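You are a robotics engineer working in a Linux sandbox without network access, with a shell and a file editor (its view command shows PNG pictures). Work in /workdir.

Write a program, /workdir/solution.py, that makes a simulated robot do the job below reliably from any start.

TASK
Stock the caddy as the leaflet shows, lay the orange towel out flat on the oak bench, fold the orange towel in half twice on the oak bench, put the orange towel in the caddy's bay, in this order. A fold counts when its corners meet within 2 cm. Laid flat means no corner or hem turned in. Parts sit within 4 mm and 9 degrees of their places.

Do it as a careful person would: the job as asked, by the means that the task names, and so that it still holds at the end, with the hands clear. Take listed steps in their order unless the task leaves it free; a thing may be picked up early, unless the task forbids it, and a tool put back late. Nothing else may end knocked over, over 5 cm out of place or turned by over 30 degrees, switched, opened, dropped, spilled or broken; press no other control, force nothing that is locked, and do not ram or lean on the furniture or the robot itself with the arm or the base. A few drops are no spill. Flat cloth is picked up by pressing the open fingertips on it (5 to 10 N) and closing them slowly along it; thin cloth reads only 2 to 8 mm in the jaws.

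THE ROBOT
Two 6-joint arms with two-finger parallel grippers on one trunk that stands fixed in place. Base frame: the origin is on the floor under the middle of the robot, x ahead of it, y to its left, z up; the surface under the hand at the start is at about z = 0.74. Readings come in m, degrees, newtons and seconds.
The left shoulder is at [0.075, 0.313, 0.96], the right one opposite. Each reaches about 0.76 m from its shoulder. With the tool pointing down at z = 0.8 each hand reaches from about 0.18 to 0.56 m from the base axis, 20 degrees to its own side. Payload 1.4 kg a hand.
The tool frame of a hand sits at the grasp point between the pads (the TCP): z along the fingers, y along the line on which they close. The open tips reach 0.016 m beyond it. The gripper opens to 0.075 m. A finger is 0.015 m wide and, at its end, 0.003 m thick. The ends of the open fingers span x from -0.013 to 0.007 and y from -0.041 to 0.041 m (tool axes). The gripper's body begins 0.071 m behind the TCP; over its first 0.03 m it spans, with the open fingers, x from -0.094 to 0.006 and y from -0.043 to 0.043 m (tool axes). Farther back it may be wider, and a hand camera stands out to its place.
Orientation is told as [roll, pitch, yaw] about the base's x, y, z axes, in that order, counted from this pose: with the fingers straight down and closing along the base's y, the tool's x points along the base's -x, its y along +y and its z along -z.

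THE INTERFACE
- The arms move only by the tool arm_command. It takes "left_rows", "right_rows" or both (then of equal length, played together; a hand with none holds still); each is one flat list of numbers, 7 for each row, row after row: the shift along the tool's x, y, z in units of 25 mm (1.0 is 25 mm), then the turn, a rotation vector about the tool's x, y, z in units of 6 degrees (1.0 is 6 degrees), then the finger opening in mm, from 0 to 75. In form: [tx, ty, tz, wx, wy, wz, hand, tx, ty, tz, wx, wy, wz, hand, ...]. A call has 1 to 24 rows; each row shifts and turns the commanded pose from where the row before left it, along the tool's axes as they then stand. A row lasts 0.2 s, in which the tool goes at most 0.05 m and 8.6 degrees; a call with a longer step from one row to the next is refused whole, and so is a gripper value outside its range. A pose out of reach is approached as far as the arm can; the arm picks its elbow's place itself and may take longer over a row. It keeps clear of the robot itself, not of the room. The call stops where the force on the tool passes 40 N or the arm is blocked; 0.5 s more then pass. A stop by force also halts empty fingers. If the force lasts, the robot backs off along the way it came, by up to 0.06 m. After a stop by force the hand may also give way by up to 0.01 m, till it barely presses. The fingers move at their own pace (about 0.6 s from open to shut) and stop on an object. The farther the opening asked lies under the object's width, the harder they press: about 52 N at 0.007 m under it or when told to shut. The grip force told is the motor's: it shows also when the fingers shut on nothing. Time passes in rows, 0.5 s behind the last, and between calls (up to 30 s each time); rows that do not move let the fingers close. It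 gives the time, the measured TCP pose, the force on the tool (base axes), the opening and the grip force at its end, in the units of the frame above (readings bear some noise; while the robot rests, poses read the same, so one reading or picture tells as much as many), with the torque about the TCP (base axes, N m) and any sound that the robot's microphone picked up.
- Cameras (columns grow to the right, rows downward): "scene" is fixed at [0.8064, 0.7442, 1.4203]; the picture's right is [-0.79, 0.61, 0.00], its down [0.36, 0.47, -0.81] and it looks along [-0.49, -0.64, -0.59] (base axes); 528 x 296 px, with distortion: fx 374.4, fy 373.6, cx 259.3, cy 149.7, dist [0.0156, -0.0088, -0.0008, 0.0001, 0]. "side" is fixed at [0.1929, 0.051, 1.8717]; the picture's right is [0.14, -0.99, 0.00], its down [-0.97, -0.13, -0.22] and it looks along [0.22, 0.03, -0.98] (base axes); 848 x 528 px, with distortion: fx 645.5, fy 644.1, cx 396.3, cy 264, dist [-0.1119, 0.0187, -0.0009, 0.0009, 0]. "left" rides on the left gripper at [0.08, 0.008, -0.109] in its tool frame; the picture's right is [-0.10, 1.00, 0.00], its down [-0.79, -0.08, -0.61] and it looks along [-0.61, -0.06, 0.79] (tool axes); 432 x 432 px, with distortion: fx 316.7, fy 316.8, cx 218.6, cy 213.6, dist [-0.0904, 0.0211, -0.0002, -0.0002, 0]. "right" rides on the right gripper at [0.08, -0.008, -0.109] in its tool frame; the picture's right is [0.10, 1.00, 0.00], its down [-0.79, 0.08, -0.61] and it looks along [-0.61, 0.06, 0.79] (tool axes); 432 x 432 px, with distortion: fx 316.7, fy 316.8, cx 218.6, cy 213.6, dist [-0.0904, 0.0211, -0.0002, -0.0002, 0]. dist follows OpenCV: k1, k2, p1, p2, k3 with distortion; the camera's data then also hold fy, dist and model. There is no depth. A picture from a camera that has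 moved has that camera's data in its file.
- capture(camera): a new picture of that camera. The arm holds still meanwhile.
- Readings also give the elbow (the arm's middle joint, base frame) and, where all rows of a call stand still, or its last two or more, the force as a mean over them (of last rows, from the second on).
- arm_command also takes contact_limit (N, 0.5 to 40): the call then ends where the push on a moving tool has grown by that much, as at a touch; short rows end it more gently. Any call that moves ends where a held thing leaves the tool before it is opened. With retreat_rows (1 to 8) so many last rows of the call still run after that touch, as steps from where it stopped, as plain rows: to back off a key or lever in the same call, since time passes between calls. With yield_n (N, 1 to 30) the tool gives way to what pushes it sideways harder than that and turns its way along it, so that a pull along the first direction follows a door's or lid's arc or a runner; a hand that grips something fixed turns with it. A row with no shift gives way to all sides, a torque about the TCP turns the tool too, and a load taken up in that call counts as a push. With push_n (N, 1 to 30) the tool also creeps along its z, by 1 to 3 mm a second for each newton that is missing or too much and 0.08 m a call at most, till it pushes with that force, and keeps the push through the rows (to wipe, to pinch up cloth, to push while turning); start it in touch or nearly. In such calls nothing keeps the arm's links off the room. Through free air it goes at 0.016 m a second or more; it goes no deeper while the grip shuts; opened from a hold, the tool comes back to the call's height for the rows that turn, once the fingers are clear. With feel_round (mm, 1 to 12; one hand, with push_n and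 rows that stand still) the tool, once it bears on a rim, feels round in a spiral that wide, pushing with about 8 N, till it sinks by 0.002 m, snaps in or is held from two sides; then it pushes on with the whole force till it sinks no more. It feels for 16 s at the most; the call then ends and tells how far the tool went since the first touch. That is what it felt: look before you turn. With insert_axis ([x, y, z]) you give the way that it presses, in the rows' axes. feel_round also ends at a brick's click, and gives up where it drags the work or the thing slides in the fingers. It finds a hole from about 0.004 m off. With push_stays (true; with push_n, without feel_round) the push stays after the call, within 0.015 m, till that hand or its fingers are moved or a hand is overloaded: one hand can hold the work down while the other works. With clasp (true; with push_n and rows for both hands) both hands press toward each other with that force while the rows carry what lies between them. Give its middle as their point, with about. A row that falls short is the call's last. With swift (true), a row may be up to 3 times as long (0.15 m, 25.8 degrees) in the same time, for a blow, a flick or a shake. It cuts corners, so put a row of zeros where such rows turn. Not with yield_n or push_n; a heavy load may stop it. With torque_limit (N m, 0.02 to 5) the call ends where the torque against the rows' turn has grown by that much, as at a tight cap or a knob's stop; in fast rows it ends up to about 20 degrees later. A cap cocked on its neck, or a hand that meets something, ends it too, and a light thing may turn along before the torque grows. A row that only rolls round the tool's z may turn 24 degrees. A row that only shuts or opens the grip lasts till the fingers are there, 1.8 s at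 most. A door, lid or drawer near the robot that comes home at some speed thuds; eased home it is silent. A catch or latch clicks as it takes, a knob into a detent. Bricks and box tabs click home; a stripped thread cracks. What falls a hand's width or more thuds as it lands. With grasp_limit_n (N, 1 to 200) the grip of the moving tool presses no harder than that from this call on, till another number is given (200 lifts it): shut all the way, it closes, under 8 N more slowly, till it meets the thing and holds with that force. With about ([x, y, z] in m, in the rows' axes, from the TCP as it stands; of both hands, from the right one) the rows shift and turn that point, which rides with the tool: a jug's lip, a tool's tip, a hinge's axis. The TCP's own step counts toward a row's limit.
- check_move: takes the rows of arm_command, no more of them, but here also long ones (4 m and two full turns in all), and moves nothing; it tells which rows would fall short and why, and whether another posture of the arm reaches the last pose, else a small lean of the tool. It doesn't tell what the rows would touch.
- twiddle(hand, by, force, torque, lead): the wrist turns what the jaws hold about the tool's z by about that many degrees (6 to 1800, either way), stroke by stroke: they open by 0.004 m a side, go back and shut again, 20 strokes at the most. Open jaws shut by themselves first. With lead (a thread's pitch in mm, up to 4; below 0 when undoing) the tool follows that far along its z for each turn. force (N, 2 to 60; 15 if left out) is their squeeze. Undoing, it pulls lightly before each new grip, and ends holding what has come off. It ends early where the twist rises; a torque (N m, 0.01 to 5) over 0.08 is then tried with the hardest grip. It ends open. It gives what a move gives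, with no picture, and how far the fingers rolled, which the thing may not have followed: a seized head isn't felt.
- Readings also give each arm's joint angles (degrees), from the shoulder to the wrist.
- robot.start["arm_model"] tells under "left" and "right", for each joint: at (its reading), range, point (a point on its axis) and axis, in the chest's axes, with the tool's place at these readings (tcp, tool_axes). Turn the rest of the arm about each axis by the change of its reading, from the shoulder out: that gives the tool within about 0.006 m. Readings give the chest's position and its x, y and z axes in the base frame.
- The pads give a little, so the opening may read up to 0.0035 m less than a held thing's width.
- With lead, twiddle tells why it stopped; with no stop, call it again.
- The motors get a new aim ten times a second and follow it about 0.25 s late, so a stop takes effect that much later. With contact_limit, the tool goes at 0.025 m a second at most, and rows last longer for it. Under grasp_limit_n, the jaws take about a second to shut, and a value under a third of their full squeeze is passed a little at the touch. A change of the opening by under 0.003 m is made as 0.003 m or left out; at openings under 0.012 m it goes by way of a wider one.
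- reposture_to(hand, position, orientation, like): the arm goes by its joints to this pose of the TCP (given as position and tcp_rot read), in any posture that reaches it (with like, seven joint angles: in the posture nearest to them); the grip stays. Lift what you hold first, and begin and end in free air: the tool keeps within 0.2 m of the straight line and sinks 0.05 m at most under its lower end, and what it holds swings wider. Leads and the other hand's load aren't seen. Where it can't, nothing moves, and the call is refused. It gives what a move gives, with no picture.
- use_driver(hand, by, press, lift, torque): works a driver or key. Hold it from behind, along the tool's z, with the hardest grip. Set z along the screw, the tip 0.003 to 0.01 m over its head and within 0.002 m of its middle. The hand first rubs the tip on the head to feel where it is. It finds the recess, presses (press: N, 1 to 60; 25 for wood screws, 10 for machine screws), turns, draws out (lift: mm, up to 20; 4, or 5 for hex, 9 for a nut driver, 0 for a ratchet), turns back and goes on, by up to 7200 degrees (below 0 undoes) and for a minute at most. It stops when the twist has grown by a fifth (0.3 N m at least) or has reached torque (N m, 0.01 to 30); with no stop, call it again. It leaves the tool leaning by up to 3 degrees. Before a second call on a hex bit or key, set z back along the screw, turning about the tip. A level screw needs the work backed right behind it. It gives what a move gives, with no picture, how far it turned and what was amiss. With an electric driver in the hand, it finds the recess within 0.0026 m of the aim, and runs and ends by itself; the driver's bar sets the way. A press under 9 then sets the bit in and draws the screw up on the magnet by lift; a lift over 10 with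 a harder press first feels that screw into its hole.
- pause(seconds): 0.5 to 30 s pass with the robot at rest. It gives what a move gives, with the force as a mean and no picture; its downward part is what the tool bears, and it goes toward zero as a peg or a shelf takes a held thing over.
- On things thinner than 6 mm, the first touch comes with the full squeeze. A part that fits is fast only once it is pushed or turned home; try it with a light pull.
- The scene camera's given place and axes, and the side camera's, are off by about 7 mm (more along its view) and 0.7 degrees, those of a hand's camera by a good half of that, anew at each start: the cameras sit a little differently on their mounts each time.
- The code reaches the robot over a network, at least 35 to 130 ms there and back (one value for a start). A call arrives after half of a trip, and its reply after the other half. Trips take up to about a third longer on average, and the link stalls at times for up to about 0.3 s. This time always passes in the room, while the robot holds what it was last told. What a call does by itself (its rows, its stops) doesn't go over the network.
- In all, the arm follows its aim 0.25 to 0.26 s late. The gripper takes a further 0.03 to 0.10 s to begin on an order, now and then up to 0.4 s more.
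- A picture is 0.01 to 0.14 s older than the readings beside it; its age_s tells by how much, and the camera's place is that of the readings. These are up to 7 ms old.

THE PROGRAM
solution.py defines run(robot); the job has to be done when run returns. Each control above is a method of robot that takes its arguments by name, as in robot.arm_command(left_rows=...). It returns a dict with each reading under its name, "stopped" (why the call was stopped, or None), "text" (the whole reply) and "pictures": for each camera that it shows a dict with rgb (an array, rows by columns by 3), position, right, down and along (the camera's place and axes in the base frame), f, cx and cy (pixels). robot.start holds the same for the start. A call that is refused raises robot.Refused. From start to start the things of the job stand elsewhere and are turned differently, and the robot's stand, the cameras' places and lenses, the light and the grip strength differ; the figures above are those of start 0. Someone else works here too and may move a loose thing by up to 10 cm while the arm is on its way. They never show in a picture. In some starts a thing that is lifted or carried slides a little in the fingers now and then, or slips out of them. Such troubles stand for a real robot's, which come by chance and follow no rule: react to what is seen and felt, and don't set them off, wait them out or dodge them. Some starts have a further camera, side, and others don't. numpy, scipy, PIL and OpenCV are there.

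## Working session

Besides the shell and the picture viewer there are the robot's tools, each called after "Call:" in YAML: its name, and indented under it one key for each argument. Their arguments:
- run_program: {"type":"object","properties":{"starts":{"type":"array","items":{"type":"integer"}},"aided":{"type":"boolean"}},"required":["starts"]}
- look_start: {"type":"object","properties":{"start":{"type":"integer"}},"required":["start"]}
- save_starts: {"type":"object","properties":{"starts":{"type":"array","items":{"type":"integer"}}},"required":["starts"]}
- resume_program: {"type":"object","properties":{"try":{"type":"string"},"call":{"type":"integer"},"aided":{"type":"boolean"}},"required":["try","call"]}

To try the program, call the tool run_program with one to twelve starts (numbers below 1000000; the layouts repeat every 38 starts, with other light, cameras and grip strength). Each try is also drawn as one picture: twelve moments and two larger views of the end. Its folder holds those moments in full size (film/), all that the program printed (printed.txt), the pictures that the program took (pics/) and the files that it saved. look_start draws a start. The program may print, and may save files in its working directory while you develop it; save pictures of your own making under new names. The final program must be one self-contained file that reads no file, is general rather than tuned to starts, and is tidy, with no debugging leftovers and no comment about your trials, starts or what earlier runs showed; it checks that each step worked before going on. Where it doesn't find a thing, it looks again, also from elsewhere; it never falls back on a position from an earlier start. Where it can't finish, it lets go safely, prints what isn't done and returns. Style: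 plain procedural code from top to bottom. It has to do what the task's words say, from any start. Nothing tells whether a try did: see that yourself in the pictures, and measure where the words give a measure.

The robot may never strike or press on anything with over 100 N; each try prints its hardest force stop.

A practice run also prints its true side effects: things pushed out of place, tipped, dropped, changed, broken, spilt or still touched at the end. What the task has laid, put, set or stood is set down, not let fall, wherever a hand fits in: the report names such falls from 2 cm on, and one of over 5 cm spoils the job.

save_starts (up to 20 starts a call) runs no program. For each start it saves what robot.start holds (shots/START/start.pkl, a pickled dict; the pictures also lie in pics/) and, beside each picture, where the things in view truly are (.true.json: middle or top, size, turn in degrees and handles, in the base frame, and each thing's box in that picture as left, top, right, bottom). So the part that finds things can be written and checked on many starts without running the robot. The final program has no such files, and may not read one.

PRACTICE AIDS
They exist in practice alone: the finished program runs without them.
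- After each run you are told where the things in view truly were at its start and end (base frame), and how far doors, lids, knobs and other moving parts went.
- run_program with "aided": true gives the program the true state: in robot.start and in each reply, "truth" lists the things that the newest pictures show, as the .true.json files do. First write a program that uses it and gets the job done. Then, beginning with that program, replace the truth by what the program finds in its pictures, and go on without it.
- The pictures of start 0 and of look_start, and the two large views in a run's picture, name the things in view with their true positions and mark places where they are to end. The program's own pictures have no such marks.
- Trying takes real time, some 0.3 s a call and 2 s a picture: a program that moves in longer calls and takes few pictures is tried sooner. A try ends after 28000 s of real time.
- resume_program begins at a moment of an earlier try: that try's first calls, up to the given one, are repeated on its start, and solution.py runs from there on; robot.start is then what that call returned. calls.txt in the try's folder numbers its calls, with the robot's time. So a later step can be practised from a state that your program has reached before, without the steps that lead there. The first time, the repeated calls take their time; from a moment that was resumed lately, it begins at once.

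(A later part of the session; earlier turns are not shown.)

Call:
run_program:
  starts: [1000,1003,1006,1009,1012,1015,1018,1021,1024,1027,1030,1033]
  aided: false

```text
start 1000: the program ran to its end; ended at 1861 s after 1103 calls; force stops 0; side effects: none; picture: runs/045_start1000/film.png
truly, at the start (base frame, m): grey cleaning caddy middle [0.472, -0.315, 0.754], turned -90.0 degrees; blue screen spray middle [0.529, 0.396, 0.808], turned -103.0 degrees; red air blower middle [0.456, 0.411, 0.808], turned -103.0 degrees; white swab tube middle [0.449, 0.339, 0.787], turned -103.0 degrees; yellow key brush middle [0.64, 0.346, 0.794], turned 19.0 degrees; green gel tub middle [0.363, 0.432, 0.772], turned -103.0 degrees; purple lube bottle middle [0.325, 0.367, 0.786], turned -103.0 degrees; pink keycap puller middle [0.386, 0.353, 0.798], turned -103.0 degrees; orange towel middle [0.451, 0.13, 0.756], its own corners [[0.409, 0.166, 0.743], [0.388, 0.025, 0.747], [0.578, 0.088, 0.743], [0.524, 0.277, 0.76]], 44% lying open; oak bench top [0.658, 0.03, 0.74], turned -90.0 degrees; caddy's bay top [0.413, -0.316, 0.746], turned -90.0 degrees; beige supplies tray middle [0.429, 0.382, 0.746], turned -103.0 degrees
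truly, at the end (base frame, m): grey cleaning caddy middle [0.472, -0.315, 0.754], turned -90.0 degrees; blue screen spray middle [0.605, -0.226, 0.81], turned -163.0 degrees; red air blower middle [0.604, -0.29, 0.81], turned 94.0 degrees; white swab tube middle [0.603, -0.354, 0.789], turned 98.0 degrees; yellow key brush middle [0.605, -0.408, 0.8], turned -98.0 degrees; green gel tub middle [0.549, -0.251, 0.774], turned 123.0 degrees; purple lube bottle middle [0.549, -0.326, 0.788], turned 93.0 degrees; pink keycap puller middle [0.549, -0.384, 0.8], turned 126.0 degrees; orange towel middle [0.306, 0.054, 0.746], its own corners [[0.236, -0.1, 0.765], [0.227, -0.088, 0.725], [0.232, 0.215, 0.731], [0.234, 0.19, 0.764]], 49% lying open; oak bench top [0.658, 0.03, 0.74], turned -90.0 degrees; caddy's bay top [0.413, -0.316, 0.746], turned -90.0 degrees; beige supplies tray middle [0.429, 0.382, 0.746], turned -103.0 degrees; light tiles lead middle [0.492, -0.637, 1.012]; light tiles plug middle [0.55, -0.623, 1.0], turned -180.0 degrees
done after 132 s: stock the yellow supply
done after 209 s: stock the white supply
done after 295 s: stock the red supply
done after 384 s: stock the blue supply
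done after 462 s: stock the pink supply
done after 540 s: stock the purple supply
done after 619 s: stock the green supply
done after 992 s: lay the towel flat
done after 1160 s: fold the towel twice
done after 1771 s: lay the towel flat
not done: fold the towel twice, put the towel in the bay

start 1003: the program ran to its end; ended at 2072 s after 1215 calls; force stops 1, the hardest at 40 N; side effects: none; picture: runs/045_start1003/film.png
truly, at the start (base frame, m): grey cleaning caddy middle [0.419, -0.312, 0.754], turned -106.0 degrees; blue screen spray middle [0.493, 0.368, 0.808], turned -88.0 degrees; red air blower middle [0.418, 0.364, 0.808], turned -88.0 degrees; white swab tube middle [0.43, 0.292, 0.787], turned -88.0 degrees; yellow key brush middle [0.665, 0.283, 0.794], turned 91.0 degrees; green gel tub middle [0.323, 0.361, 0.772], turned -88.0 degrees; purple lube bottle middle [0.302, 0.288, 0.786], turned -88.0 degrees; pink keycap puller middle [0.365, 0.29, 0.798], turned -88.0 degrees; orange towel middle [0.411, 0.1, 0.757], its own corners [[0.373, 0.139, 0.743], [0.335, 0.001, 0.747], [0.536, 0.054, 0.743], [0.476, 0.247, 0.744]], 40% lying open; oak bench top [0.607, 0.03, 0.74], turned -90.0 degrees; caddy's bay top [0.363, -0.296, 0.746], turned -106.0 degrees; beige supplies tray middle [0.399, 0.329, 0.746], turned -88.0 degrees; caddy leaflet middle [0.753, -0.078, 0.873], turned -82.0 degrees
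truly, at the end (base frame, m): grey cleaning caddy middle [0.419, -0.312, 0.754], turned -106.0 degrees; blue screen spray middle [0.571, -0.264, 0.81], turned -163.0 degrees; red air blower middle [0.554, -0.326, 0.81], turned -127.0 degrees; white swab tube middle [0.537, -0.384, 0.789], turned -152.0 degrees; yellow key brush middle [0.521, -0.438, 0.8], turned -26.0 degrees; green gel tub middle [0.511, -0.271, 0.774], turned 99.0 degrees; purple lube bottle middle [0.491, -0.343, 0.788], turned 81.0 degrees; pink keycap puller middle [0.474, -0.399, 0.8], turned 144.0 degrees; orange towel middle [0.363, -0.296, 0.759], its own corners [[0.277, -0.345, 0.749], [0.293, -0.352, 0.775], [0.283, -0.365, 0.754], [0.275, -0.362, 0.749]], 27% lying open; oak bench top [0.607, 0.03, 0.74], turned -90.0 degrees; caddy's bay top [0.363, -0.296, 0.746], turned -106.0 degrees; beige supplies tray middle [0.399, 0.329, 0.746], turned -88.0 degrees; light tiles lead middle [0.442, -0.637, 1.012]; light tiles plug middle [0.5, -0.623, 1.0], turned -180.0 degrees
done after 152 s: stock the yellow supply
done after 226 s: stock the white supply
done after 310 s: stock the red supply
done after 385 s: stock the blue supply
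done after 527 s: stock the pink supply
done after 605 s: stock the purple supply
done after 705 s: stock the green supply
done after 1380 s: lay the towel flat
done after 1680 s: lay the towel flat
done after 1845 s: fold the towel twice
the towel lies in the bay, its corners show 24 mm apart
not done: keep the towel's corners within 2 cm

start 1006: the program ran to its end; ended at 1602 s after 996 calls; force stops 2, the hardest at 40 N; side effects: none; picture: runs/045_start1006/film.png
truly, at the start (base frame, m): grey cleaning caddy middle [0.511, -0.36, 0.754], turned 14.0 degrees; blue screen spray middle [0.533, 0.421, 0.808], turned -79.0 degrees; red air blower middle [0.46, 0.404, 0.808], turned -79.0 degrees; white swab tube middle [0.484, 0.335, 0.787], turned -79.0 degrees; yellow key brush middle [0.569, 0.294, 0.794], turned 179.0 degrees; green gel tub middle [0.367, 0.385, 0.772], turned -79.0 degrees; purple lube bottle middle [0.358, 0.31, 0.786], turned -79.0 degrees; pink keycap puller middle [0.42, 0.323, 0.798], turned -79.0 degrees; orange towel middle [0.476, 0.091, 0.755], its own corners [[0.436, 0.134, 0.743], [0.39, 0.0, 0.743], [0.594, 0.056, 0.743], [0.55, 0.248, 0.745]], 46% lying open; oak bench top [0.658, 0.03, 0.74], turned -90.0 degrees; caddy's bay top [0.525, -0.417, 0.746], turned 14.0 degrees; beige supplies tray middle [0.447, 0.367, 0.746], turned -79.0 degrees
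truly, at the end (base frame, m): grey cleaning caddy middle [0.511, -0.36, 0.754], turned 14.0 degrees; blue screen spray middle [0.395, -0.252, 0.81], turned 174.0 degrees; red air blower middle [0.455, -0.238, 0.81], turned -156.0 degrees; white swab tube middle [0.517, -0.223, 0.789], turned -174.0 degrees; yellow key brush middle [0.57, -0.21, 0.8], turned 89.0 degrees; green gel tub middle [0.432, -0.301, 0.774], turned 107.0 degrees; purple lube bottle middle [0.503, -0.283, 0.788], turned 93.0 degrees; pink keycap puller middle [0.56, -0.269, 0.8], turned 123.0 degrees; orange towel middle [0.525, -0.423, 0.76], its own corners [[0.487, -0.523, 0.751], [0.491, -0.507, 0.749], [0.486, -0.511, 0.766], [0.495, -0.526, 0.754]], 27% lying open; oak bench top [0.658, 0.03, 0.74], turned -90.0 degrees; caddy's bay top [0.525, -0.417, 0.746], turned 14.0 degrees; beige supplies tray middle [0.447, 0.367, 0.746], turned -79.0 degrees; light tiles lead middle [0.492, -0.637, 1.012]; light tiles plug middle [0.55, -0.623, 1.0], turned -180.0 degrees
done after 136 s: stock the yellow supply
done after 210 s: stock the white supply
done after 286 s: stock the red supply
done after 361 s: stock the blue supply
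done after 436 s: stock the pink supply
done after 512 s: stock the purple supply
done after 597 s: stock the green supply
done after 906 s: lay the towel flat
done after 1310 s: lay the towel flat
done after 1472 s: fold the towel twice
the towel lies in the bay, its corners show 12 mm apart
all done

start 1009: the program ran to its end; ended at 1740 s after 1041 calls; force stops 0; side effects: none; picture: runs/045_start1009/film.png
truly, at the start (base frame, m): grey cleaning caddy middle [0.419, -0.318, 0.754], turned -82.0 degrees; blue screen spray middle [0.496, 0.326, 0.808], turned -86.0 degrees; red air blower middle [0.421, 0.319, 0.808], turned -86.0 degrees; white swab tube middle [0.436, 0.248, 0.787], turned -86.0 degrees; yellow key brush middle [0.61, 0.301, 0.794], turned -139.0 degrees; green gel tub middle [0.326, 0.313, 0.772], turned -86.0 degrees; purple lube bottle middle [0.308, 0.24, 0.786], turned -86.0 degrees; pink keycap puller middle [0.371, 0.244, 0.798], turned -86.0 degrees; orange towel middle [0.413, 0.029, 0.758], its own corners [[0.384, 0.075, 0.743], [0.314, -0.044, 0.748], [0.527, -0.031, 0.743], [0.485, 0.165, 0.744]], 40% lying open; oak bench top [0.607, -0.02, 0.74], turned -90.0 degrees; caddy's bay top [0.361, -0.326, 0.746], turned -82.0 degrees; beige supplies tray middle [0.403, 0.284, 0.746], turned -86.0 degrees; caddy leaflet middle [0.743, -0.074, 0.873], turned -81.0 degrees
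truly, at the end (base frame, m): grey cleaning caddy middle [0.419, -0.318, 0.754], turned -82.0 degrees; blue screen spray middle [0.538, -0.211, 0.81], turned -131.0 degrees; red air blower middle [0.547, -0.275, 0.81], turned 86.0 degrees; white swab tube middle [0.555, -0.336, 0.789], turned -111.0 degrees; yellow key brush middle [0.564, -0.39, 0.8], turned 101.0 degrees; green gel tub middle [0.486, -0.243, 0.774], turned 121.0 degrees; purple lube bottle middle [0.497, -0.317, 0.788], turned 113.0 degrees; pink keycap puller middle [0.505, -0.375, 0.8], turned 179.0 degrees; orange towel middle [0.413, 0.051, 0.744], its own corners [[0.253, 0.191, 0.75], [0.275, -0.119, 0.753], [0.567, -0.092, 0.743], [0.559, 0.208, 0.743]], 94% lying open; oak bench top [0.607, -0.02, 0.74], turned -90.0 degrees; caddy's bay top [0.361, -0.326, 0.746], turned -82.0 degrees; beige supplies tray middle [0.404, 0.282, 0.746], turned -88.0 degrees; light tiles lead middle [0.442, -0.687, 1.012]; light tiles plug middle [0.5, -0.673, 1.0], turned -180.0 degrees
done after 145 s: stock the yellow supply
done after 236 s: stock the white supply
done after 318 s: stock the red supply
done after 393 s: stock the blue supply
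done after 470 s: stock the pink supply
done after 549 s: stock the purple supply
done after 630 s: stock the green supply
done after 949 s: lay the towel flat
done after 1416 s: lay the towel flat
not done: lay the towel flat, fold the towel twice, put the towel in the bay

start 1012: the program ran to its end; ended at 1925 s after 1167 calls; force stops 1, the hardest at 40 N; side effects: none; picture: runs/045_start1012/film.png
truly, at the start (base frame, m): grey cleaning caddy middle [0.416, -0.301, 0.754], turned -2.0 degrees; blue screen spray middle [0.466, 0.337, 0.808], turned -84.0 degrees; red air blower middle [0.392, 0.327, 0.808], turned -84.0 degrees; white swab tube middle [0.409, 0.256, 0.787], turned -84.0 degrees; yellow key brush middle [0.657, 0.223, 0.794], turned -113.0 degrees; green gel tub middle [0.298, 0.317, 0.772], turned -84.0 degrees; purple lube bottle middle [0.282, 0.243, 0.786], turned -84.0 degrees; pink keycap puller middle [0.345, 0.25, 0.798], turned -84.0 degrees; orange towel middle [0.405, 0.076, 0.757], its own corners [[0.371, 0.122, 0.743], [0.312, -0.006, 0.748], [0.523, 0.021, 0.743], [0.463, 0.215, 0.743]], 41% lying open; oak bench top [0.607, -0.02, 0.74], turned -90.0 degrees; caddy's bay top [0.414, -0.36, 0.746], turned -2.0 degrees; beige supplies tray middle [0.376, 0.291, 0.746], turned -84.0 degrees
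truly, at the end (base frame, m): grey cleaning caddy middle [0.416, -0.301, 0.754], turned -2.0 degrees; blue screen spray middle [0.334, -0.166, 0.81], turned 168.0 degrees; red air blower middle [0.397, -0.167, 0.81], turned -138.0 degrees; white swab tube middle [0.458, -0.171, 0.789], turned -175.0 degrees; yellow key brush middle [0.512, -0.173, 0.8], turned 168.0 degrees; green gel tub middle [0.355, -0.224, 0.774], turned 128.0 degrees; purple lube bottle middle [0.43, -0.226, 0.788], turned -144.0 degrees; pink keycap puller middle [0.486, -0.227, 0.8], turned 104.0 degrees; orange towel middle [0.353, -0.006, 0.752], its own corners [[0.283, -0.085, 0.749], [0.306, -0.099, 0.756], [0.292, -0.084, 0.763], [0.284, -0.082, 0.743]], 27% lying open; oak bench top [0.607, -0.02, 0.74], turned -90.0 degrees; caddy's bay top [0.414, -0.36, 0.746], turned -2.0 degrees; beige supplies tray middle [0.369, 0.289, 0.746], turned -84.0 degrees; light tiles lead middle [0.442, -0.687, 1.012]; light tiles plug middle [0.5, -0.673, 1.0], turned -180.0 degrees
done after 177 s: stock the yellow supply
done after 251 s: stock the white supply
done after 340 s: stock the red supply
done after 412 s: stock the blue supply
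done after 505 s: stock the pink supply
done after 580 s: stock the purple supply
done after 663 s: stock the green supply
done after 978 s: lay the towel flat
done after 1139 s: fold the towel twice
the towel lies in the bay, its corners show 25 mm apart
done after 1747 s: lay the towel flat
not done: fold the towel twice, put the towel in the bay

start 1015: the program ran to its end; ended at 1525 s after 997 calls; force stops 1, the hardest at 40 N; side effects: none; picture: runs/045_start1015/film.png
truly, at the start (base frame, m): grey cleaning caddy middle [0.451, -0.306, 0.754], turned 90.0 degrees; blue screen spray middle [0.524, 0.3, 0.808], turned -86.0 degrees; red air blower middle [0.45, 0.293, 0.808], turned -86.0 degrees; white swab tube middle [0.464, 0.222, 0.787], turned -86.0 degrees; yellow key brush middle [0.615, 0.18, 0.794], turned 40.0 degrees; green gel tub middle [0.355, 0.287, 0.772], turned -86.0 degrees; purple lube bottle middle [0.337, 0.213, 0.786], turned -86.0 degrees; pink keycap puller middle [0.399, 0.217, 0.798], turned -86.0 degrees; orange towel middle [0.465, 0.023, 0.758], its own corners [[0.429, 0.066, 0.743], [0.375, -0.063, 0.748], [0.583, -0.029, 0.743], [0.519, 0.167, 0.744]], 40% lying open; oak bench top [0.658, -0.07, 0.74], turned -90.0 degrees; caddy's bay top [0.509, -0.306, 0.746], turned 90.0 degrees; beige supplies tray middle [0.432, 0.258, 0.746], turned -86.0 degrees
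truly, at the end (base frame, m): grey cleaning caddy middle [0.451, -0.306, 0.754], turned 90.0 degrees; blue screen spray middle [0.319, -0.395, 0.81], turned 122.0 degrees; red air blower middle [0.319, -0.33, 0.81], turned 87.0 degrees; white swab tube middle [0.319, -0.27, 0.789], turned 145.0 degrees; yellow key brush middle [0.321, -0.214, 0.8], turned -46.0 degrees; green gel tub middle [0.375, -0.37, 0.774], turned 161.0 degrees; purple lube bottle middle [0.375, -0.297, 0.788], turned 162.0 degrees; pink keycap puller middle [0.376, -0.237, 0.8], turned -163.0 degrees; orange towel middle [0.507, -0.312, 0.758], its own corners [[0.461, -0.401, 0.76], [0.449, -0.408, 0.758], [0.447, -0.395, 0.749], [0.452, -0.388, 0.77]], 27% lying open; oak bench top [0.658, -0.07, 0.74], turned -90.0 degrees; caddy's bay top [0.509, -0.306, 0.746], turned 90.0 degrees; beige supplies tray middle [0.438, 0.258, 0.746], turned -85.0 degrees; light tiles lead middle [0.492, -0.737, 1.012]; light tiles plug middle [0.55, -0.723, 1.0], turned -180.0 degrees
done after 129 s: stock the yellow supply
done after 207 s: stock the white supply
done after 463 s: stock the red supply
done after 540 s: stock the blue supply
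done after 610 s: stock the pink supply
done after 688 s: stock the purple supply
done after 767 s: stock the green supply
done after 983 s: lay the towel flat
done after 1258 s: lay the towel flat
done after 1427 s: fold the towel twice
the towel lies in the bay, its corners show 23 mm apart
all done

start 1018: the program ran to its end; ended at 1799 s after 1101 calls; force stops 0; side effects: none; picture: runs/045_start1018/film.png
truly, at the start (base frame, m): grey cleaning caddy middle [0.365, -0.455, 0.754], turned -20.0 degrees; blue screen spray middle [0.418, 0.277, 0.808], turned -90.0 degrees; red air blower middle [0.343, 0.275, 0.808], turned -90.0 degrees; white swab tube middle [0.353, 0.203, 0.787], turned -90.0 degrees; yellow key brush middle [0.594, 0.223, 0.794], turned 152.0 degrees; green gel tub middle [0.248, 0.276, 0.772], turned -90.0 degrees; purple lube bottle middle [0.225, 0.204, 0.786], turned -90.0 degrees; pink keycap puller middle [0.288, 0.204, 0.798], turned -90.0 degrees; orange towel middle [0.373, 0.031, 0.758], its own corners [[0.337, 0.072, 0.743], [0.285, -0.056, 0.747], [0.481, -0.003, 0.743], [0.416, 0.16, 0.761]], 40% lying open; oak bench top [0.557, -0.07, 0.74], turned -90.0 degrees; caddy's bay top [0.345, -0.51, 0.746], turned -20.0 degrees; beige supplies tray middle [0.323, 0.242, 0.746], turned -90.0 degrees; caddy leaflet middle [0.688, -0.026, 0.873], turned -90.0 degrees
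truly, at the end (base frame, m): grey cleaning caddy middle [0.365, -0.455, 0.754], turned -20.0 degrees; blue screen spray middle [0.326, -0.301, 0.81], turned 169.0 degrees; red air blower middle [0.386, -0.321, 0.81], turned -179.0 degrees; white swab tube middle [0.445, -0.344, 0.789], turned -168.0 degrees; yellow key brush middle [0.497, -0.363, 0.8], turned 111.0 degrees; green gel tub middle [0.33, -0.361, 0.774], turned 159.0 degrees; purple lube bottle middle [0.401, -0.387, 0.788], turned -44.0 degrees; pink keycap puller middle [0.455, -0.407, 0.8], turned 144.0 degrees; orange towel middle [0.369, 0.047, 0.747], its own corners [[0.479, -0.123, 0.744], [0.532, 0.187, 0.743], [0.223, 0.157, 0.746], [0.235, -0.092, 0.743]], 78% lying open; oak bench top [0.557, -0.07, 0.74], turned -90.0 degrees; caddy's bay top [0.345, -0.51, 0.746], turned -20.0 degrees; beige supplies tray middle [0.322, 0.244, 0.746], turned -88.0 degrees; light tiles lead middle [0.392, -0.737, 1.012]; light tiles plug middle [0.45, -0.723, 1.0], turned -180.0 degrees
done after 129 s: stock the yellow supply
done after 205 s: stock the white supply
done after 290 s: stock the red supply
done after 365 s: stock the blue supply
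done after 446 s: stock the pink supply
done after 530 s: stock the purple supply
done after 618 s: stock the green supply
done after 1106 s: lay the towel flat
done after 1563 s: lay the towel flat
not done: lay the towel flat, fold the towel twice, put the towel in the bay

start 1021: the program ran to its end; ended at 1720 s after 1076 calls; force stops 0; side effects: none; picture: runs/045_start1021/film.png
truly, at the start (base frame, m): grey cleaning caddy middle [0.497, -0.355, 0.754], turned -10.0 degrees; blue screen spray middle [0.522, 0.375, 0.808], turned -87.0 degrees; red air blower middle [0.447, 0.369, 0.808], turned -87.0 degrees; white swab tube middle [0.461, 0.298, 0.787], turned -87.0 degrees; yellow key brush middle [0.627, 0.285, 0.794], turned 178.0 degrees; green gel tub middle [0.352, 0.364, 0.772], turned -87.0 degrees; purple lube bottle middle [0.333, 0.291, 0.786], turned -87.0 degrees; pink keycap puller middle [0.396, 0.294, 0.798], turned -87.0 degrees; orange towel middle [0.459, 0.13, 0.757], its own corners [[0.423, 0.173, 0.743], [0.373, 0.041, 0.75], [0.578, 0.077, 0.743], [0.524, 0.27, 0.764]], 41% lying open; oak bench top [0.658, 0.03, 0.74], turned -90.0 degrees; caddy's bay top [0.487, -0.412, 0.746], turned -10.0 degrees; beige supplies tray middle [0.429, 0.334, 0.746], turned -87.0 degrees
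truly, at the end (base frame, m): grey cleaning caddy middle [0.497, -0.355, 0.754], turned -10.0 degrees; blue screen spray middle [0.434, -0.208, 0.81], turned 152.0 degrees; red air blower middle [0.495, -0.22, 0.81], turned -154.0 degrees; white swab tube middle [0.558, -0.23, 0.789], turned 170.0 degrees; yellow key brush middle [0.612, -0.241, 0.8], turned 73.0 degrees; green gel tub middle [0.447, -0.268, 0.774], turned 79.0 degrees; purple lube bottle middle [0.522, -0.282, 0.788], turned -116.0 degrees; pink keycap puller middle [0.579, -0.291, 0.8], turned 117.0 degrees; orange towel middle [0.41, 0.071, 0.748], its own corners [[0.416, 0.232, 0.753], [0.305, -0.053, 0.749], [0.304, -0.055, 0.743], [0.394, 0.242, 0.747]], 48% lying open; oak bench top [0.658, 0.03, 0.74], turned -90.0 degrees; caddy's bay top [0.487, -0.412, 0.746], turned -10.0 degrees; beige supplies tray middle [0.429, 0.334, 0.746], turned -87.0 degrees; light tiles lead middle [0.492, -0.637, 1.012]; light tiles plug middle [0.55, -0.623, 1.0], turned -180.0 degrees
done after 151 s: stock the yellow supply
done after 260 s: stock the white supply
done after 335 s: stock the red supply
done after 408 s: stock the blue supply
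done after 490 s: stock the pink supply
done after 569 s: stock the purple supply
done after 654 s: stock the green supply
done after 1156 s: lay the towel flat
done after 1484 s: lay the towel flat
not done: lay the towel flat, fold the towel twice, put the towel in the bay

start 1024: the program ran to its end; ended at 1822 s after 1112 calls; force stops 2, the hardest at 40 N; side effects: none; picture: runs/045_start1024/film.png
truly, at the start (base frame, m): grey cleaning caddy middle [0.455, -0.452, 0.754], turned -87.0 degrees; blue screen spray middle [0.495, 0.318, 0.808], turned -80.0 degrees; red air blower middle [0.421, 0.303, 0.808], turned -80.0 degrees; white swab tube middle [0.444, 0.234, 0.787], turned -80.0 degrees; yellow key brush middle [0.507, 0.247, 0.798], turned -80.0 degrees; green gel tub middle [0.328, 0.287, 0.772], turned -80.0 degrees; purple lube bottle middle [0.318, 0.212, 0.786], turned -80.0 degrees; pink keycap puller middle [0.38, 0.223, 0.798], turned -80.0 degrees; orange towel middle [0.394, 0.018, 0.759], its own corners [[0.365, 0.064, 0.743], [0.302, -0.059, 0.748], [0.509, -0.044, 0.743], [0.455, 0.153, 0.743]], 39% lying open; oak bench top [0.607, -0.07, 0.74], turned -90.0 degrees; caddy's bay top [0.397, -0.455, 0.746], turned -87.0 degrees; beige supplies tray middle [0.408, 0.266, 0.746], turned -80.0 degrees
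truly, at the end (base frame, m): grey cleaning caddy middle [0.455, -0.453, 0.754], turned -87.0 degrees; blue screen spray middle [0.583, -0.358, 0.81], turned 136.0 degrees; red air blower middle [0.587, -0.421, 0.81], turned -162.0 degrees; white swab tube middle [0.59, -0.483, 0.789], turned 143.0 degrees; yellow key brush middle [0.593, -0.538, 0.8], turned -179.0 degrees; green gel tub middle [0.529, -0.385, 0.774], turned -109.0 degrees; purple lube bottle middle [0.533, -0.46, 0.788], turned 169.0 degrees; pink keycap puller middle [0.536, -0.518, 0.8], turned -173.0 degrees; orange towel middle [0.397, -0.466, 0.759], its own corners [[0.336, -0.559, 0.755], [0.332, -0.547, 0.754], [0.335, -0.541, 0.749], [0.333, -0.538, 0.771]], 26% lying open; oak bench top [0.607, -0.07, 0.74], turned -90.0 degrees; caddy's bay top [0.397, -0.456, 0.746], turned -87.0 degrees; beige supplies tray middle [0.408, 0.265, 0.746], turned -80.0 degrees; light tiles lead middle [0.442, -0.737, 1.012]; light tiles plug middle [0.5, -0.723, 1.0], turned -180.0 degrees
done after 139 s: stock the yellow supply
done after 218 s: stock the white supply
done after 297 s: stock the red supply
done after 621 s: stock the blue supply
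done after 699 s: stock the pink supply
done after 780 s: stock the purple supply
done after 862 s: stock the green supply
done after 1087 s: lay the towel flat
done after 1454 s: lay the towel flat
done after 1617 s: fold the towel twice
the towel lies in the bay, its corners show 12 mm apart
all done

start 1027: the program ran to its end; ended at 1722 s after 1050 calls; force stops 0; side effects: none; picture: runs/045_start1027/film.png
truly, at the start (base frame, m): grey cleaning caddy middle [0.46, -0.345, 0.754], turned -93.0 degrees; blue screen spray middle [0.426, 0.383, 0.808], turned -83.0 degrees; red air blower middle [0.351, 0.372, 0.808], turned -83.0 degrees; white swab tube middle [0.37, 0.302, 0.787], turned -83.0 degrees; yellow key brush middle [0.633, 0.315, 0.794], turned 119.0 degrees; green gel tub middle [0.257, 0.36, 0.772], turned -83.0 degrees; purple lube bottle middle [0.243, 0.286, 0.786], turned -83.0 degrees; pink keycap puller middle [0.305, 0.294, 0.798], turned -83.0 degrees; orange towel middle [0.35, 0.088, 0.758], its own corners [[0.304, 0.114, 0.743], [0.292, -0.018, 0.748], [0.483, 0.074, 0.743], [0.372, 0.226, 0.744]], 38% lying open; oak bench top [0.557, 0.03, 0.74], turned -90.0 degrees; caddy's bay top [0.401, -0.342, 0.746], turned -93.0 degrees; beige supplies tray middle [0.336, 0.336, 0.746], turned -83.0 degrees; caddy leaflet middle [0.679, 0.039, 0.873], turned -85.0 degrees
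truly, at the end (base frame, m): grey cleaning caddy middle [0.46, -0.345, 0.754], turned -93.0 degrees; blue screen spray middle [0.598, -0.263, 0.81], turned -173.0 degrees; red air blower middle [0.594, -0.327, 0.81], turned -138.0 degrees; white swab tube middle [0.59, -0.39, 0.789], turned 67.0 degrees; yellow key brush middle [0.588, -0.442, 0.8], turned 36.0 degrees; green gel tub middle [0.54, -0.284, 0.774], turned 105.0 degrees; purple lube bottle middle [0.536, -0.358, 0.788], turned -167.0 degrees; pink keycap puller middle [0.534, -0.417, 0.8], turned 152.0 degrees; orange towel middle [0.369, 0.017, 0.744], its own corners [[0.535, 0.158, 0.743], [0.233, 0.182, 0.744], [0.217, -0.117, 0.743], [0.501, -0.152, 0.743]], 94% lying open; oak bench top [0.557, 0.03, 0.74], turned -90.0 degrees; caddy's bay top [0.401, -0.342, 0.746], turned -93.0 degrees; beige supplies tray middle [0.336, 0.336, 0.746], turned -83.0 degrees; light tiles lead middle [0.392, -0.637, 1.012]; light tiles plug middle [0.45, -0.623, 1.0], turned -180.0 degrees
done after 137 s: stock the yellow supply
done after 223 s: stock the white supply
done after 307 s: stock the red supply
done after 435 s: stock the blue supply
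done after 506 s: stock the pink supply
done after 605 s: stock the purple supply
done after 687 s: stock the green supply
not done: lay the towel flat, fold the towel twice, put the towel in the bay

start 1030: the program ran to its end; ended at 1979 s after 1204 calls; force stops 1, the hardest at 40 N; side effects: none; picture: runs/045_start1030/film.png
truly, at the start (base frame, m): grey cleaning caddy middle [0.535, -0.339, 0.754], turned -27.0 degrees; blue screen spray middle [0.577, 0.373, 0.808], turned -88.0 degrees; red air blower middle [0.502, 0.369, 0.808], turned -88.0 degrees; white swab tube middle [0.515, 0.297, 0.787], turned -88.0 degrees; yellow key brush middle [0.763, 0.344, 0.794], turned -41.0 degrees; green gel tub middle [0.407, 0.365, 0.772], turned -88.0 degrees; purple lube bottle middle [0.387, 0.292, 0.786], turned -88.0 degrees; pink keycap puller middle [0.45, 0.295, 0.798], turned -88.0 degrees; orange towel middle [0.505, 0.096, 0.757], its own corners [[0.467, 0.139, 0.743], [0.412, 0.014, 0.747], [0.612, 0.052, 0.743], [0.584, 0.235, 0.745]], 42% lying open; oak bench top [0.707, 0.03, 0.74], turned -90.0 degrees; caddy's bay top [0.508, -0.391, 0.746], turned -27.0 degrees; beige supplies tray middle [0.483, 0.334, 0.746], turned -88.0 degrees
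truly, at the end (base frame, m): grey cleaning caddy middle [0.535, -0.339, 0.754], turned -27.0 degrees; blue screen spray middle [0.516, -0.18, 0.81], turned 141.0 degrees; red air blower middle [0.573, -0.209, 0.81], turned -152.0 degrees; white swab tube middle [0.628, -0.237, 0.789], turned 154.0 degrees; yellow key brush middle [0.678, -0.263, 0.8], turned -149.0 degrees; green gel tub middle [0.513, -0.241, 0.774], turned 70.0 degrees; pink keycap puller middle [0.631, -0.301, 0.8], turned 180.0 degrees; orange towel middle [0.515, -0.391, 0.758], its own corners [[0.552, -0.479, 0.773], [0.552, -0.481, 0.749], [0.567, -0.477, 0.751], [0.566, -0.488, 0.759]], 27% lying open; oak bench top [0.707, 0.03, 0.74], turned -90.0 degrees; caddy's bay top [0.508, -0.391, 0.746], turned -27.0 degrees; beige supplies tray middle [0.48, 0.34, 0.746], turned -89.0 degrees; light tiles lead middle [0.542, -0.637, 1.012]; light tiles plug middle [0.6, -0.623, 1.0], turned -180.0 degrees
done after 146 s: stock the yellow supply
done after 218 s: stock the white supply
done after 293 s: stock the red supply
done after 367 s: stock the blue supply
done after 442 s: stock the pink supply
done after 524 s: stock the purple supply
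done after 610 s: stock the green supply
done after 833 s: lay the towel flat
done after 1135 s: lay the towel flat
done after 1586 s: lay the towel flat
done after 1814 s: fold the towel twice
the towel lies in the bay, its corners show 11 mm apart
all done

start 1033: the program ran to its end; ended at 1884 s after 1112 calls; force stops 2, the hardest at 40 N; side effects: none; picture: runs/045_start1033/film.png
truly, at the start (base frame, m): grey cleaning caddy middle [0.446, -0.377, 0.754], turned 63.0 degrees; blue screen spray middle [0.479, 0.391, 0.808], turned -87.0 degrees; red air blower middle [0.404, 0.384, 0.808], turned -87.0 degrees; white swab tube middle [0.418, 0.313, 0.787], turned -87.0 degrees; yellow key brush middle [0.624, 0.342, 0.794], turned -171.0 degrees; green gel tub middle [0.31, 0.379, 0.772], turned -87.0 degrees; purple lube bottle middle [0.291, 0.306, 0.786], turned -87.0 degrees; pink keycap puller middle [0.354, 0.309, 0.798], turned -87.0 degrees; orange towel middle [0.422, 0.105, 0.758], its own corners [[0.39, 0.152, 0.743], [0.33, 0.024, 0.748], [0.541, 0.048, 0.743], [0.48, 0.243, 0.743]], 40% lying open; oak bench top [0.607, 0.03, 0.74], turned -90.0 degrees; caddy's bay top [0.498, -0.404, 0.746], turned 63.0 degrees; beige supplies tray middle [0.386, 0.349, 0.746], turned -87.0 degrees
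truly, at the end (base frame, m): grey cleaning caddy middle [0.446, -0.377, 0.754], turned 63.0 degrees; blue screen spray middle [0.289, -0.395, 0.81], turned 79.0 degrees; red air blower middle [0.316, -0.338, 0.81], turned 123.0 degrees; white swab tube middle [0.346, -0.285, 0.789], turned 115.0 degrees; yellow key brush middle [0.372, -0.235, 0.8], turned 98.0 degrees; green gel tub middle [0.351, -0.399, 0.774], turned 137.0 degrees; purple lube bottle middle [0.383, -0.332, 0.788], turned 136.0 degrees; pink keycap puller middle [0.411, -0.281, 0.8], turned 174.0 degrees; orange towel middle [0.502, -0.394, 0.759], its own corners [[0.413, -0.439, 0.749], [0.416, -0.417, 0.749], [0.412, -0.443, 0.76], [0.41, -0.46, 0.755]], 27% lying open; oak bench top [0.607, 0.03, 0.74], turned -90.0 degrees; caddy's bay top [0.498, -0.404, 0.746], turned 63.0 degrees; beige supplies tray middle [0.386, 0.349, 0.746], turned -87.0 degrees; light tiles lead middle [0.442, -0.637, 1.012]; light tiles plug middle [0.5, -0.623, 1.0], turned -180.0 degrees
done after 132 s: stock the yellow supply
done after 217 s: stock the white supply
done after 302 s: stock the red supply
done after 385 s: stock the blue supply
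done after 461 s: stock the pink supply
done after 542 s: stock the purple supply
done after 621 s: stock the green supply
done after 929 s: lay the towel flat
done after 1585 s: lay the towel flat
done after 1749 s: fold the towel twice
the towel lies in the bay, its corners show 17 mm apart
all done
```

```bash
cd /workdir; python - <<'EOF'
import numpy as np, itertools
C={1003:[[0.277,-0.345,0.749],[0.293,-0.352,0.775],[0.283,-0.365,0.754],[0.275,-0.362,0.749]],
1006:[[0.487,-0.523,0.751],[0.491,-0.507,0.749],[0.486,-0.511,0.766],[0.495,-0.526,0.754]],
1015:[[0.461,-0.401,0.76],[0.449,-0.408,0.758],[0.447,-0.395,0.749],[0.452,-0.388,0.77]],
1024:[[0.336,-0.559,0.755],[0.332,-0.547,0.754],[0.335,-0.541,0.749],[0.333,-0.538,0.771]],
1030:[[0.552,-0.479,0.773],[0.552,-0.481,0.749],[0.567,-0.477,0.751],[0.566,-0.488,0.759]],
1033:[[0.413,-0.439,0.749],[0.416,-0.417,0.749],[0.412,-0.443,0.76],[0.41,-0.46,0.755]]}
for s,c in C.items():
    c=np.array(c)*1000
    print(s,'level %.1f'%max(np.linalg.norm((a-b)[:2]) for a,b in itertools.combinations(c,2)),'3d %.1f'%max(np.linalg.norm(a-b) for a,b in itertools.combinations(c,2)))
EOF
ls runs/045_start1027 runs/045_start1027/pics | head -20; ls runs/045_start1027/pics | wc -l; tail -5 runs/045_start1027/calls.txt | cut -c1-250; ls runs/045_start1027/pics | tail -4
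```

```text
1003 level 20.9 3d 33.2
1006 level 19.4 3d 21.2
1015 level 20.2 3d 23.5
1024 level 21.2 3d 26.6
1030 level 16.6 3d 26.7
1033 level 43.4 3d 43.8
runs/045_start1027:
calls.txt
film
film.png
pics
printed.txt
solution.py

runs/045_start1027/pics:
000_left.json
000_left.png
000_right.json
000_right.png
000_scene.json
000_scene.png
000_side.json
000_side.png
002_left.json
002_left.png
003_right.json
312
1046 1717.4 s arm_command
1047 1717.5 s capture
1048 1719.1 s arm_command
1049 1719.2 s capture
1050 1722.2 s arm_command
971_right.json
971_right.png
973_right.json
973_right.png
```

View /workdir/runs/045_start1030/film.png

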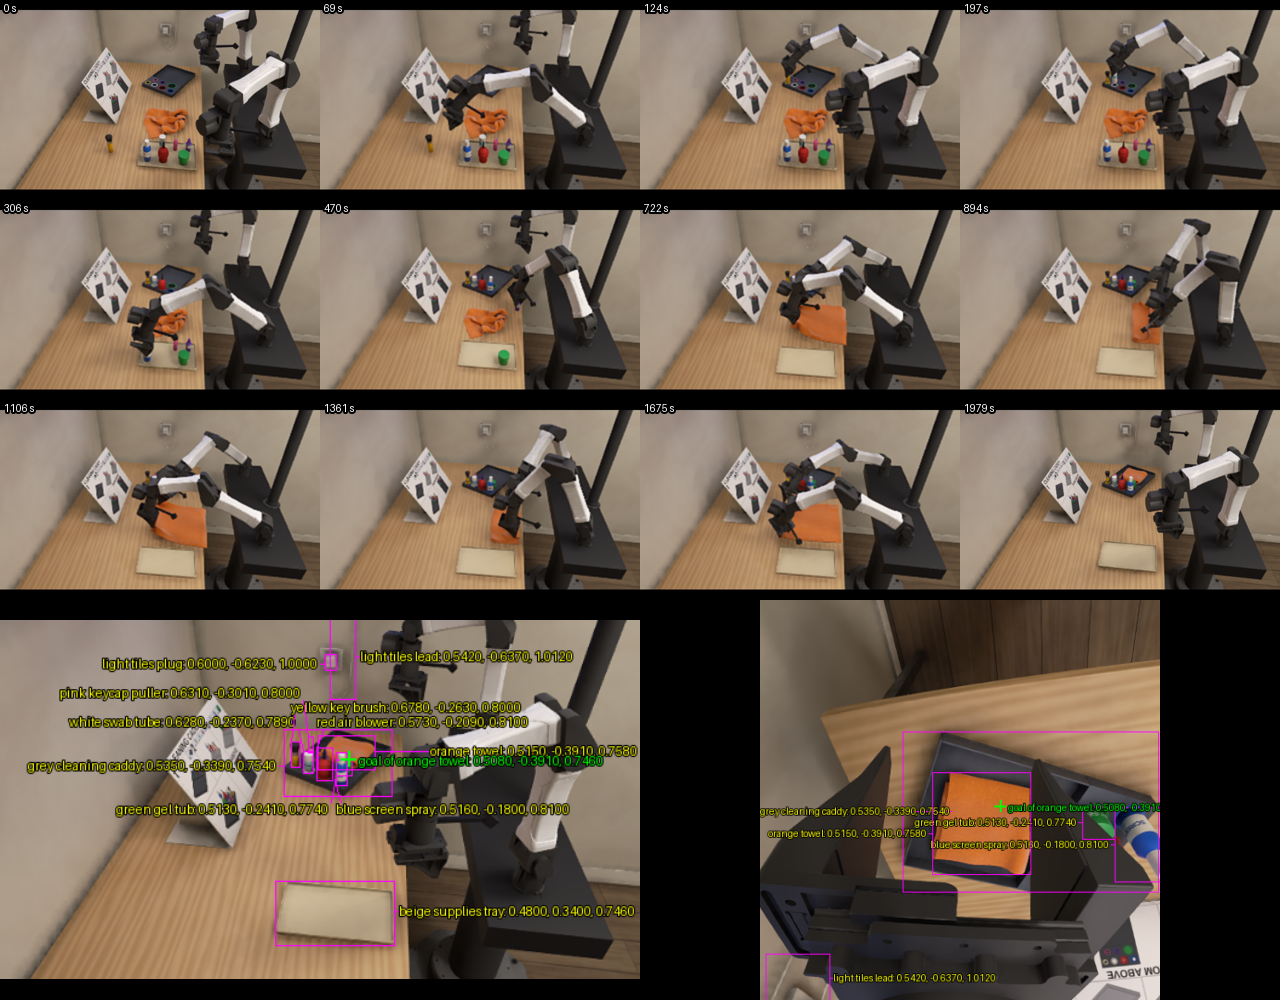

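View /workdir/runs/045_start1027/film.png

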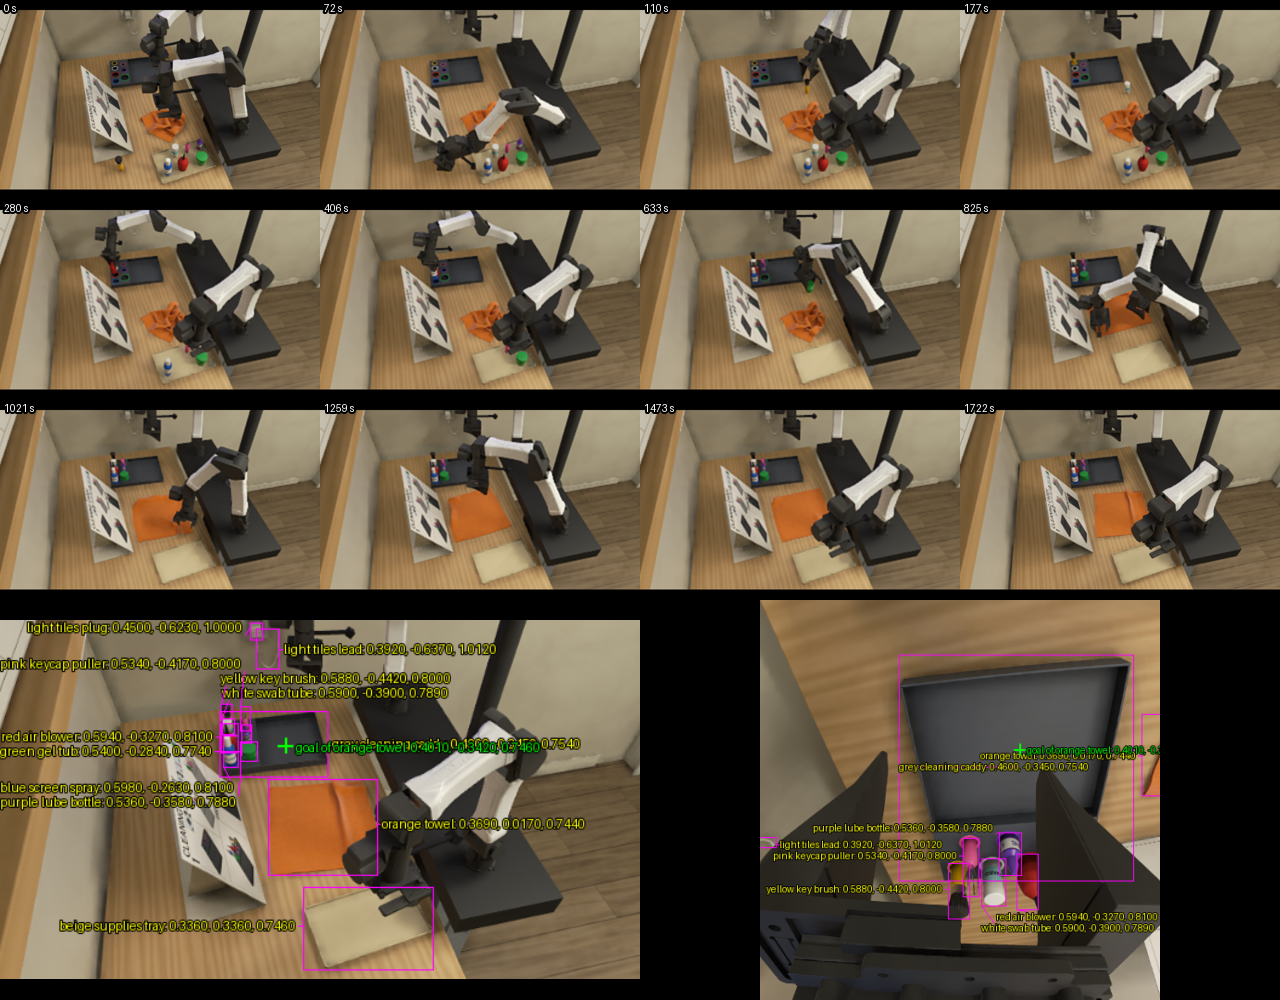

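```bash
cd /workdir; cat > s45.py <<'EOF'
import cv2, glob, json, os, numpy as np
def pics(s):
    fs=sorted(glob.glob(f'runs/045_start{s}/pics/*.png'), key=lambda f:int(os.path.basename(f).split('_')[0]))
    T={int(l.split()[0]):float(l.split()[1]) for l in open(f'runs/045_start{s}/calls.txt') if l.split()[0].isdigit()}
    return [(f,T.get(int(os.path.basename(f).split('_')[0]),0)) for f in fs]
def sheet(items,name,cols=6,size=280):
    ims=[]
    for f,label in items:
        im=cv2.resize(cv2.imread(f),(size,size)); cv2.putText(im,label,(3,16),0,0.55,(0,255,255),2); ims.append(im)
    while len(ims)%cols: ims.append(ims[0]*0)
    cv2.imwrite(name,np.vstack([np.hstack(ims[i:i+cols]) for i in range(0,len(ims),cols)]))
def looks(s,t0):
    P=[p for p in pics(s) if p[1]>t0]; out=[]
    for i in range(len(P)-3):
        if [('left' in P[i+k][0]) for k in range(4)]==[True,True,False,False] and P[i+3][1]-P[i][1]<22: out.append((P[i+1][0],'%d %d'%(s,P[i+1][1])))
    return out
if __name__=='__main__':
    sheet(looks(1027,690)+looks(1021,650),'s45a.png',7,240)
    it=[]
    for s in (1003,1006,1015,1024,1030,1033):
        P=[p for p in pics(s) if 'right' in p[0]]
        it+=[(f,'%d %d'%(s,t)) for f,t in (P[-4],P[-1])]
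    sheet(it,'s45b.png',4,400)
EOF
python s45.py
```

```text
(no output)
```

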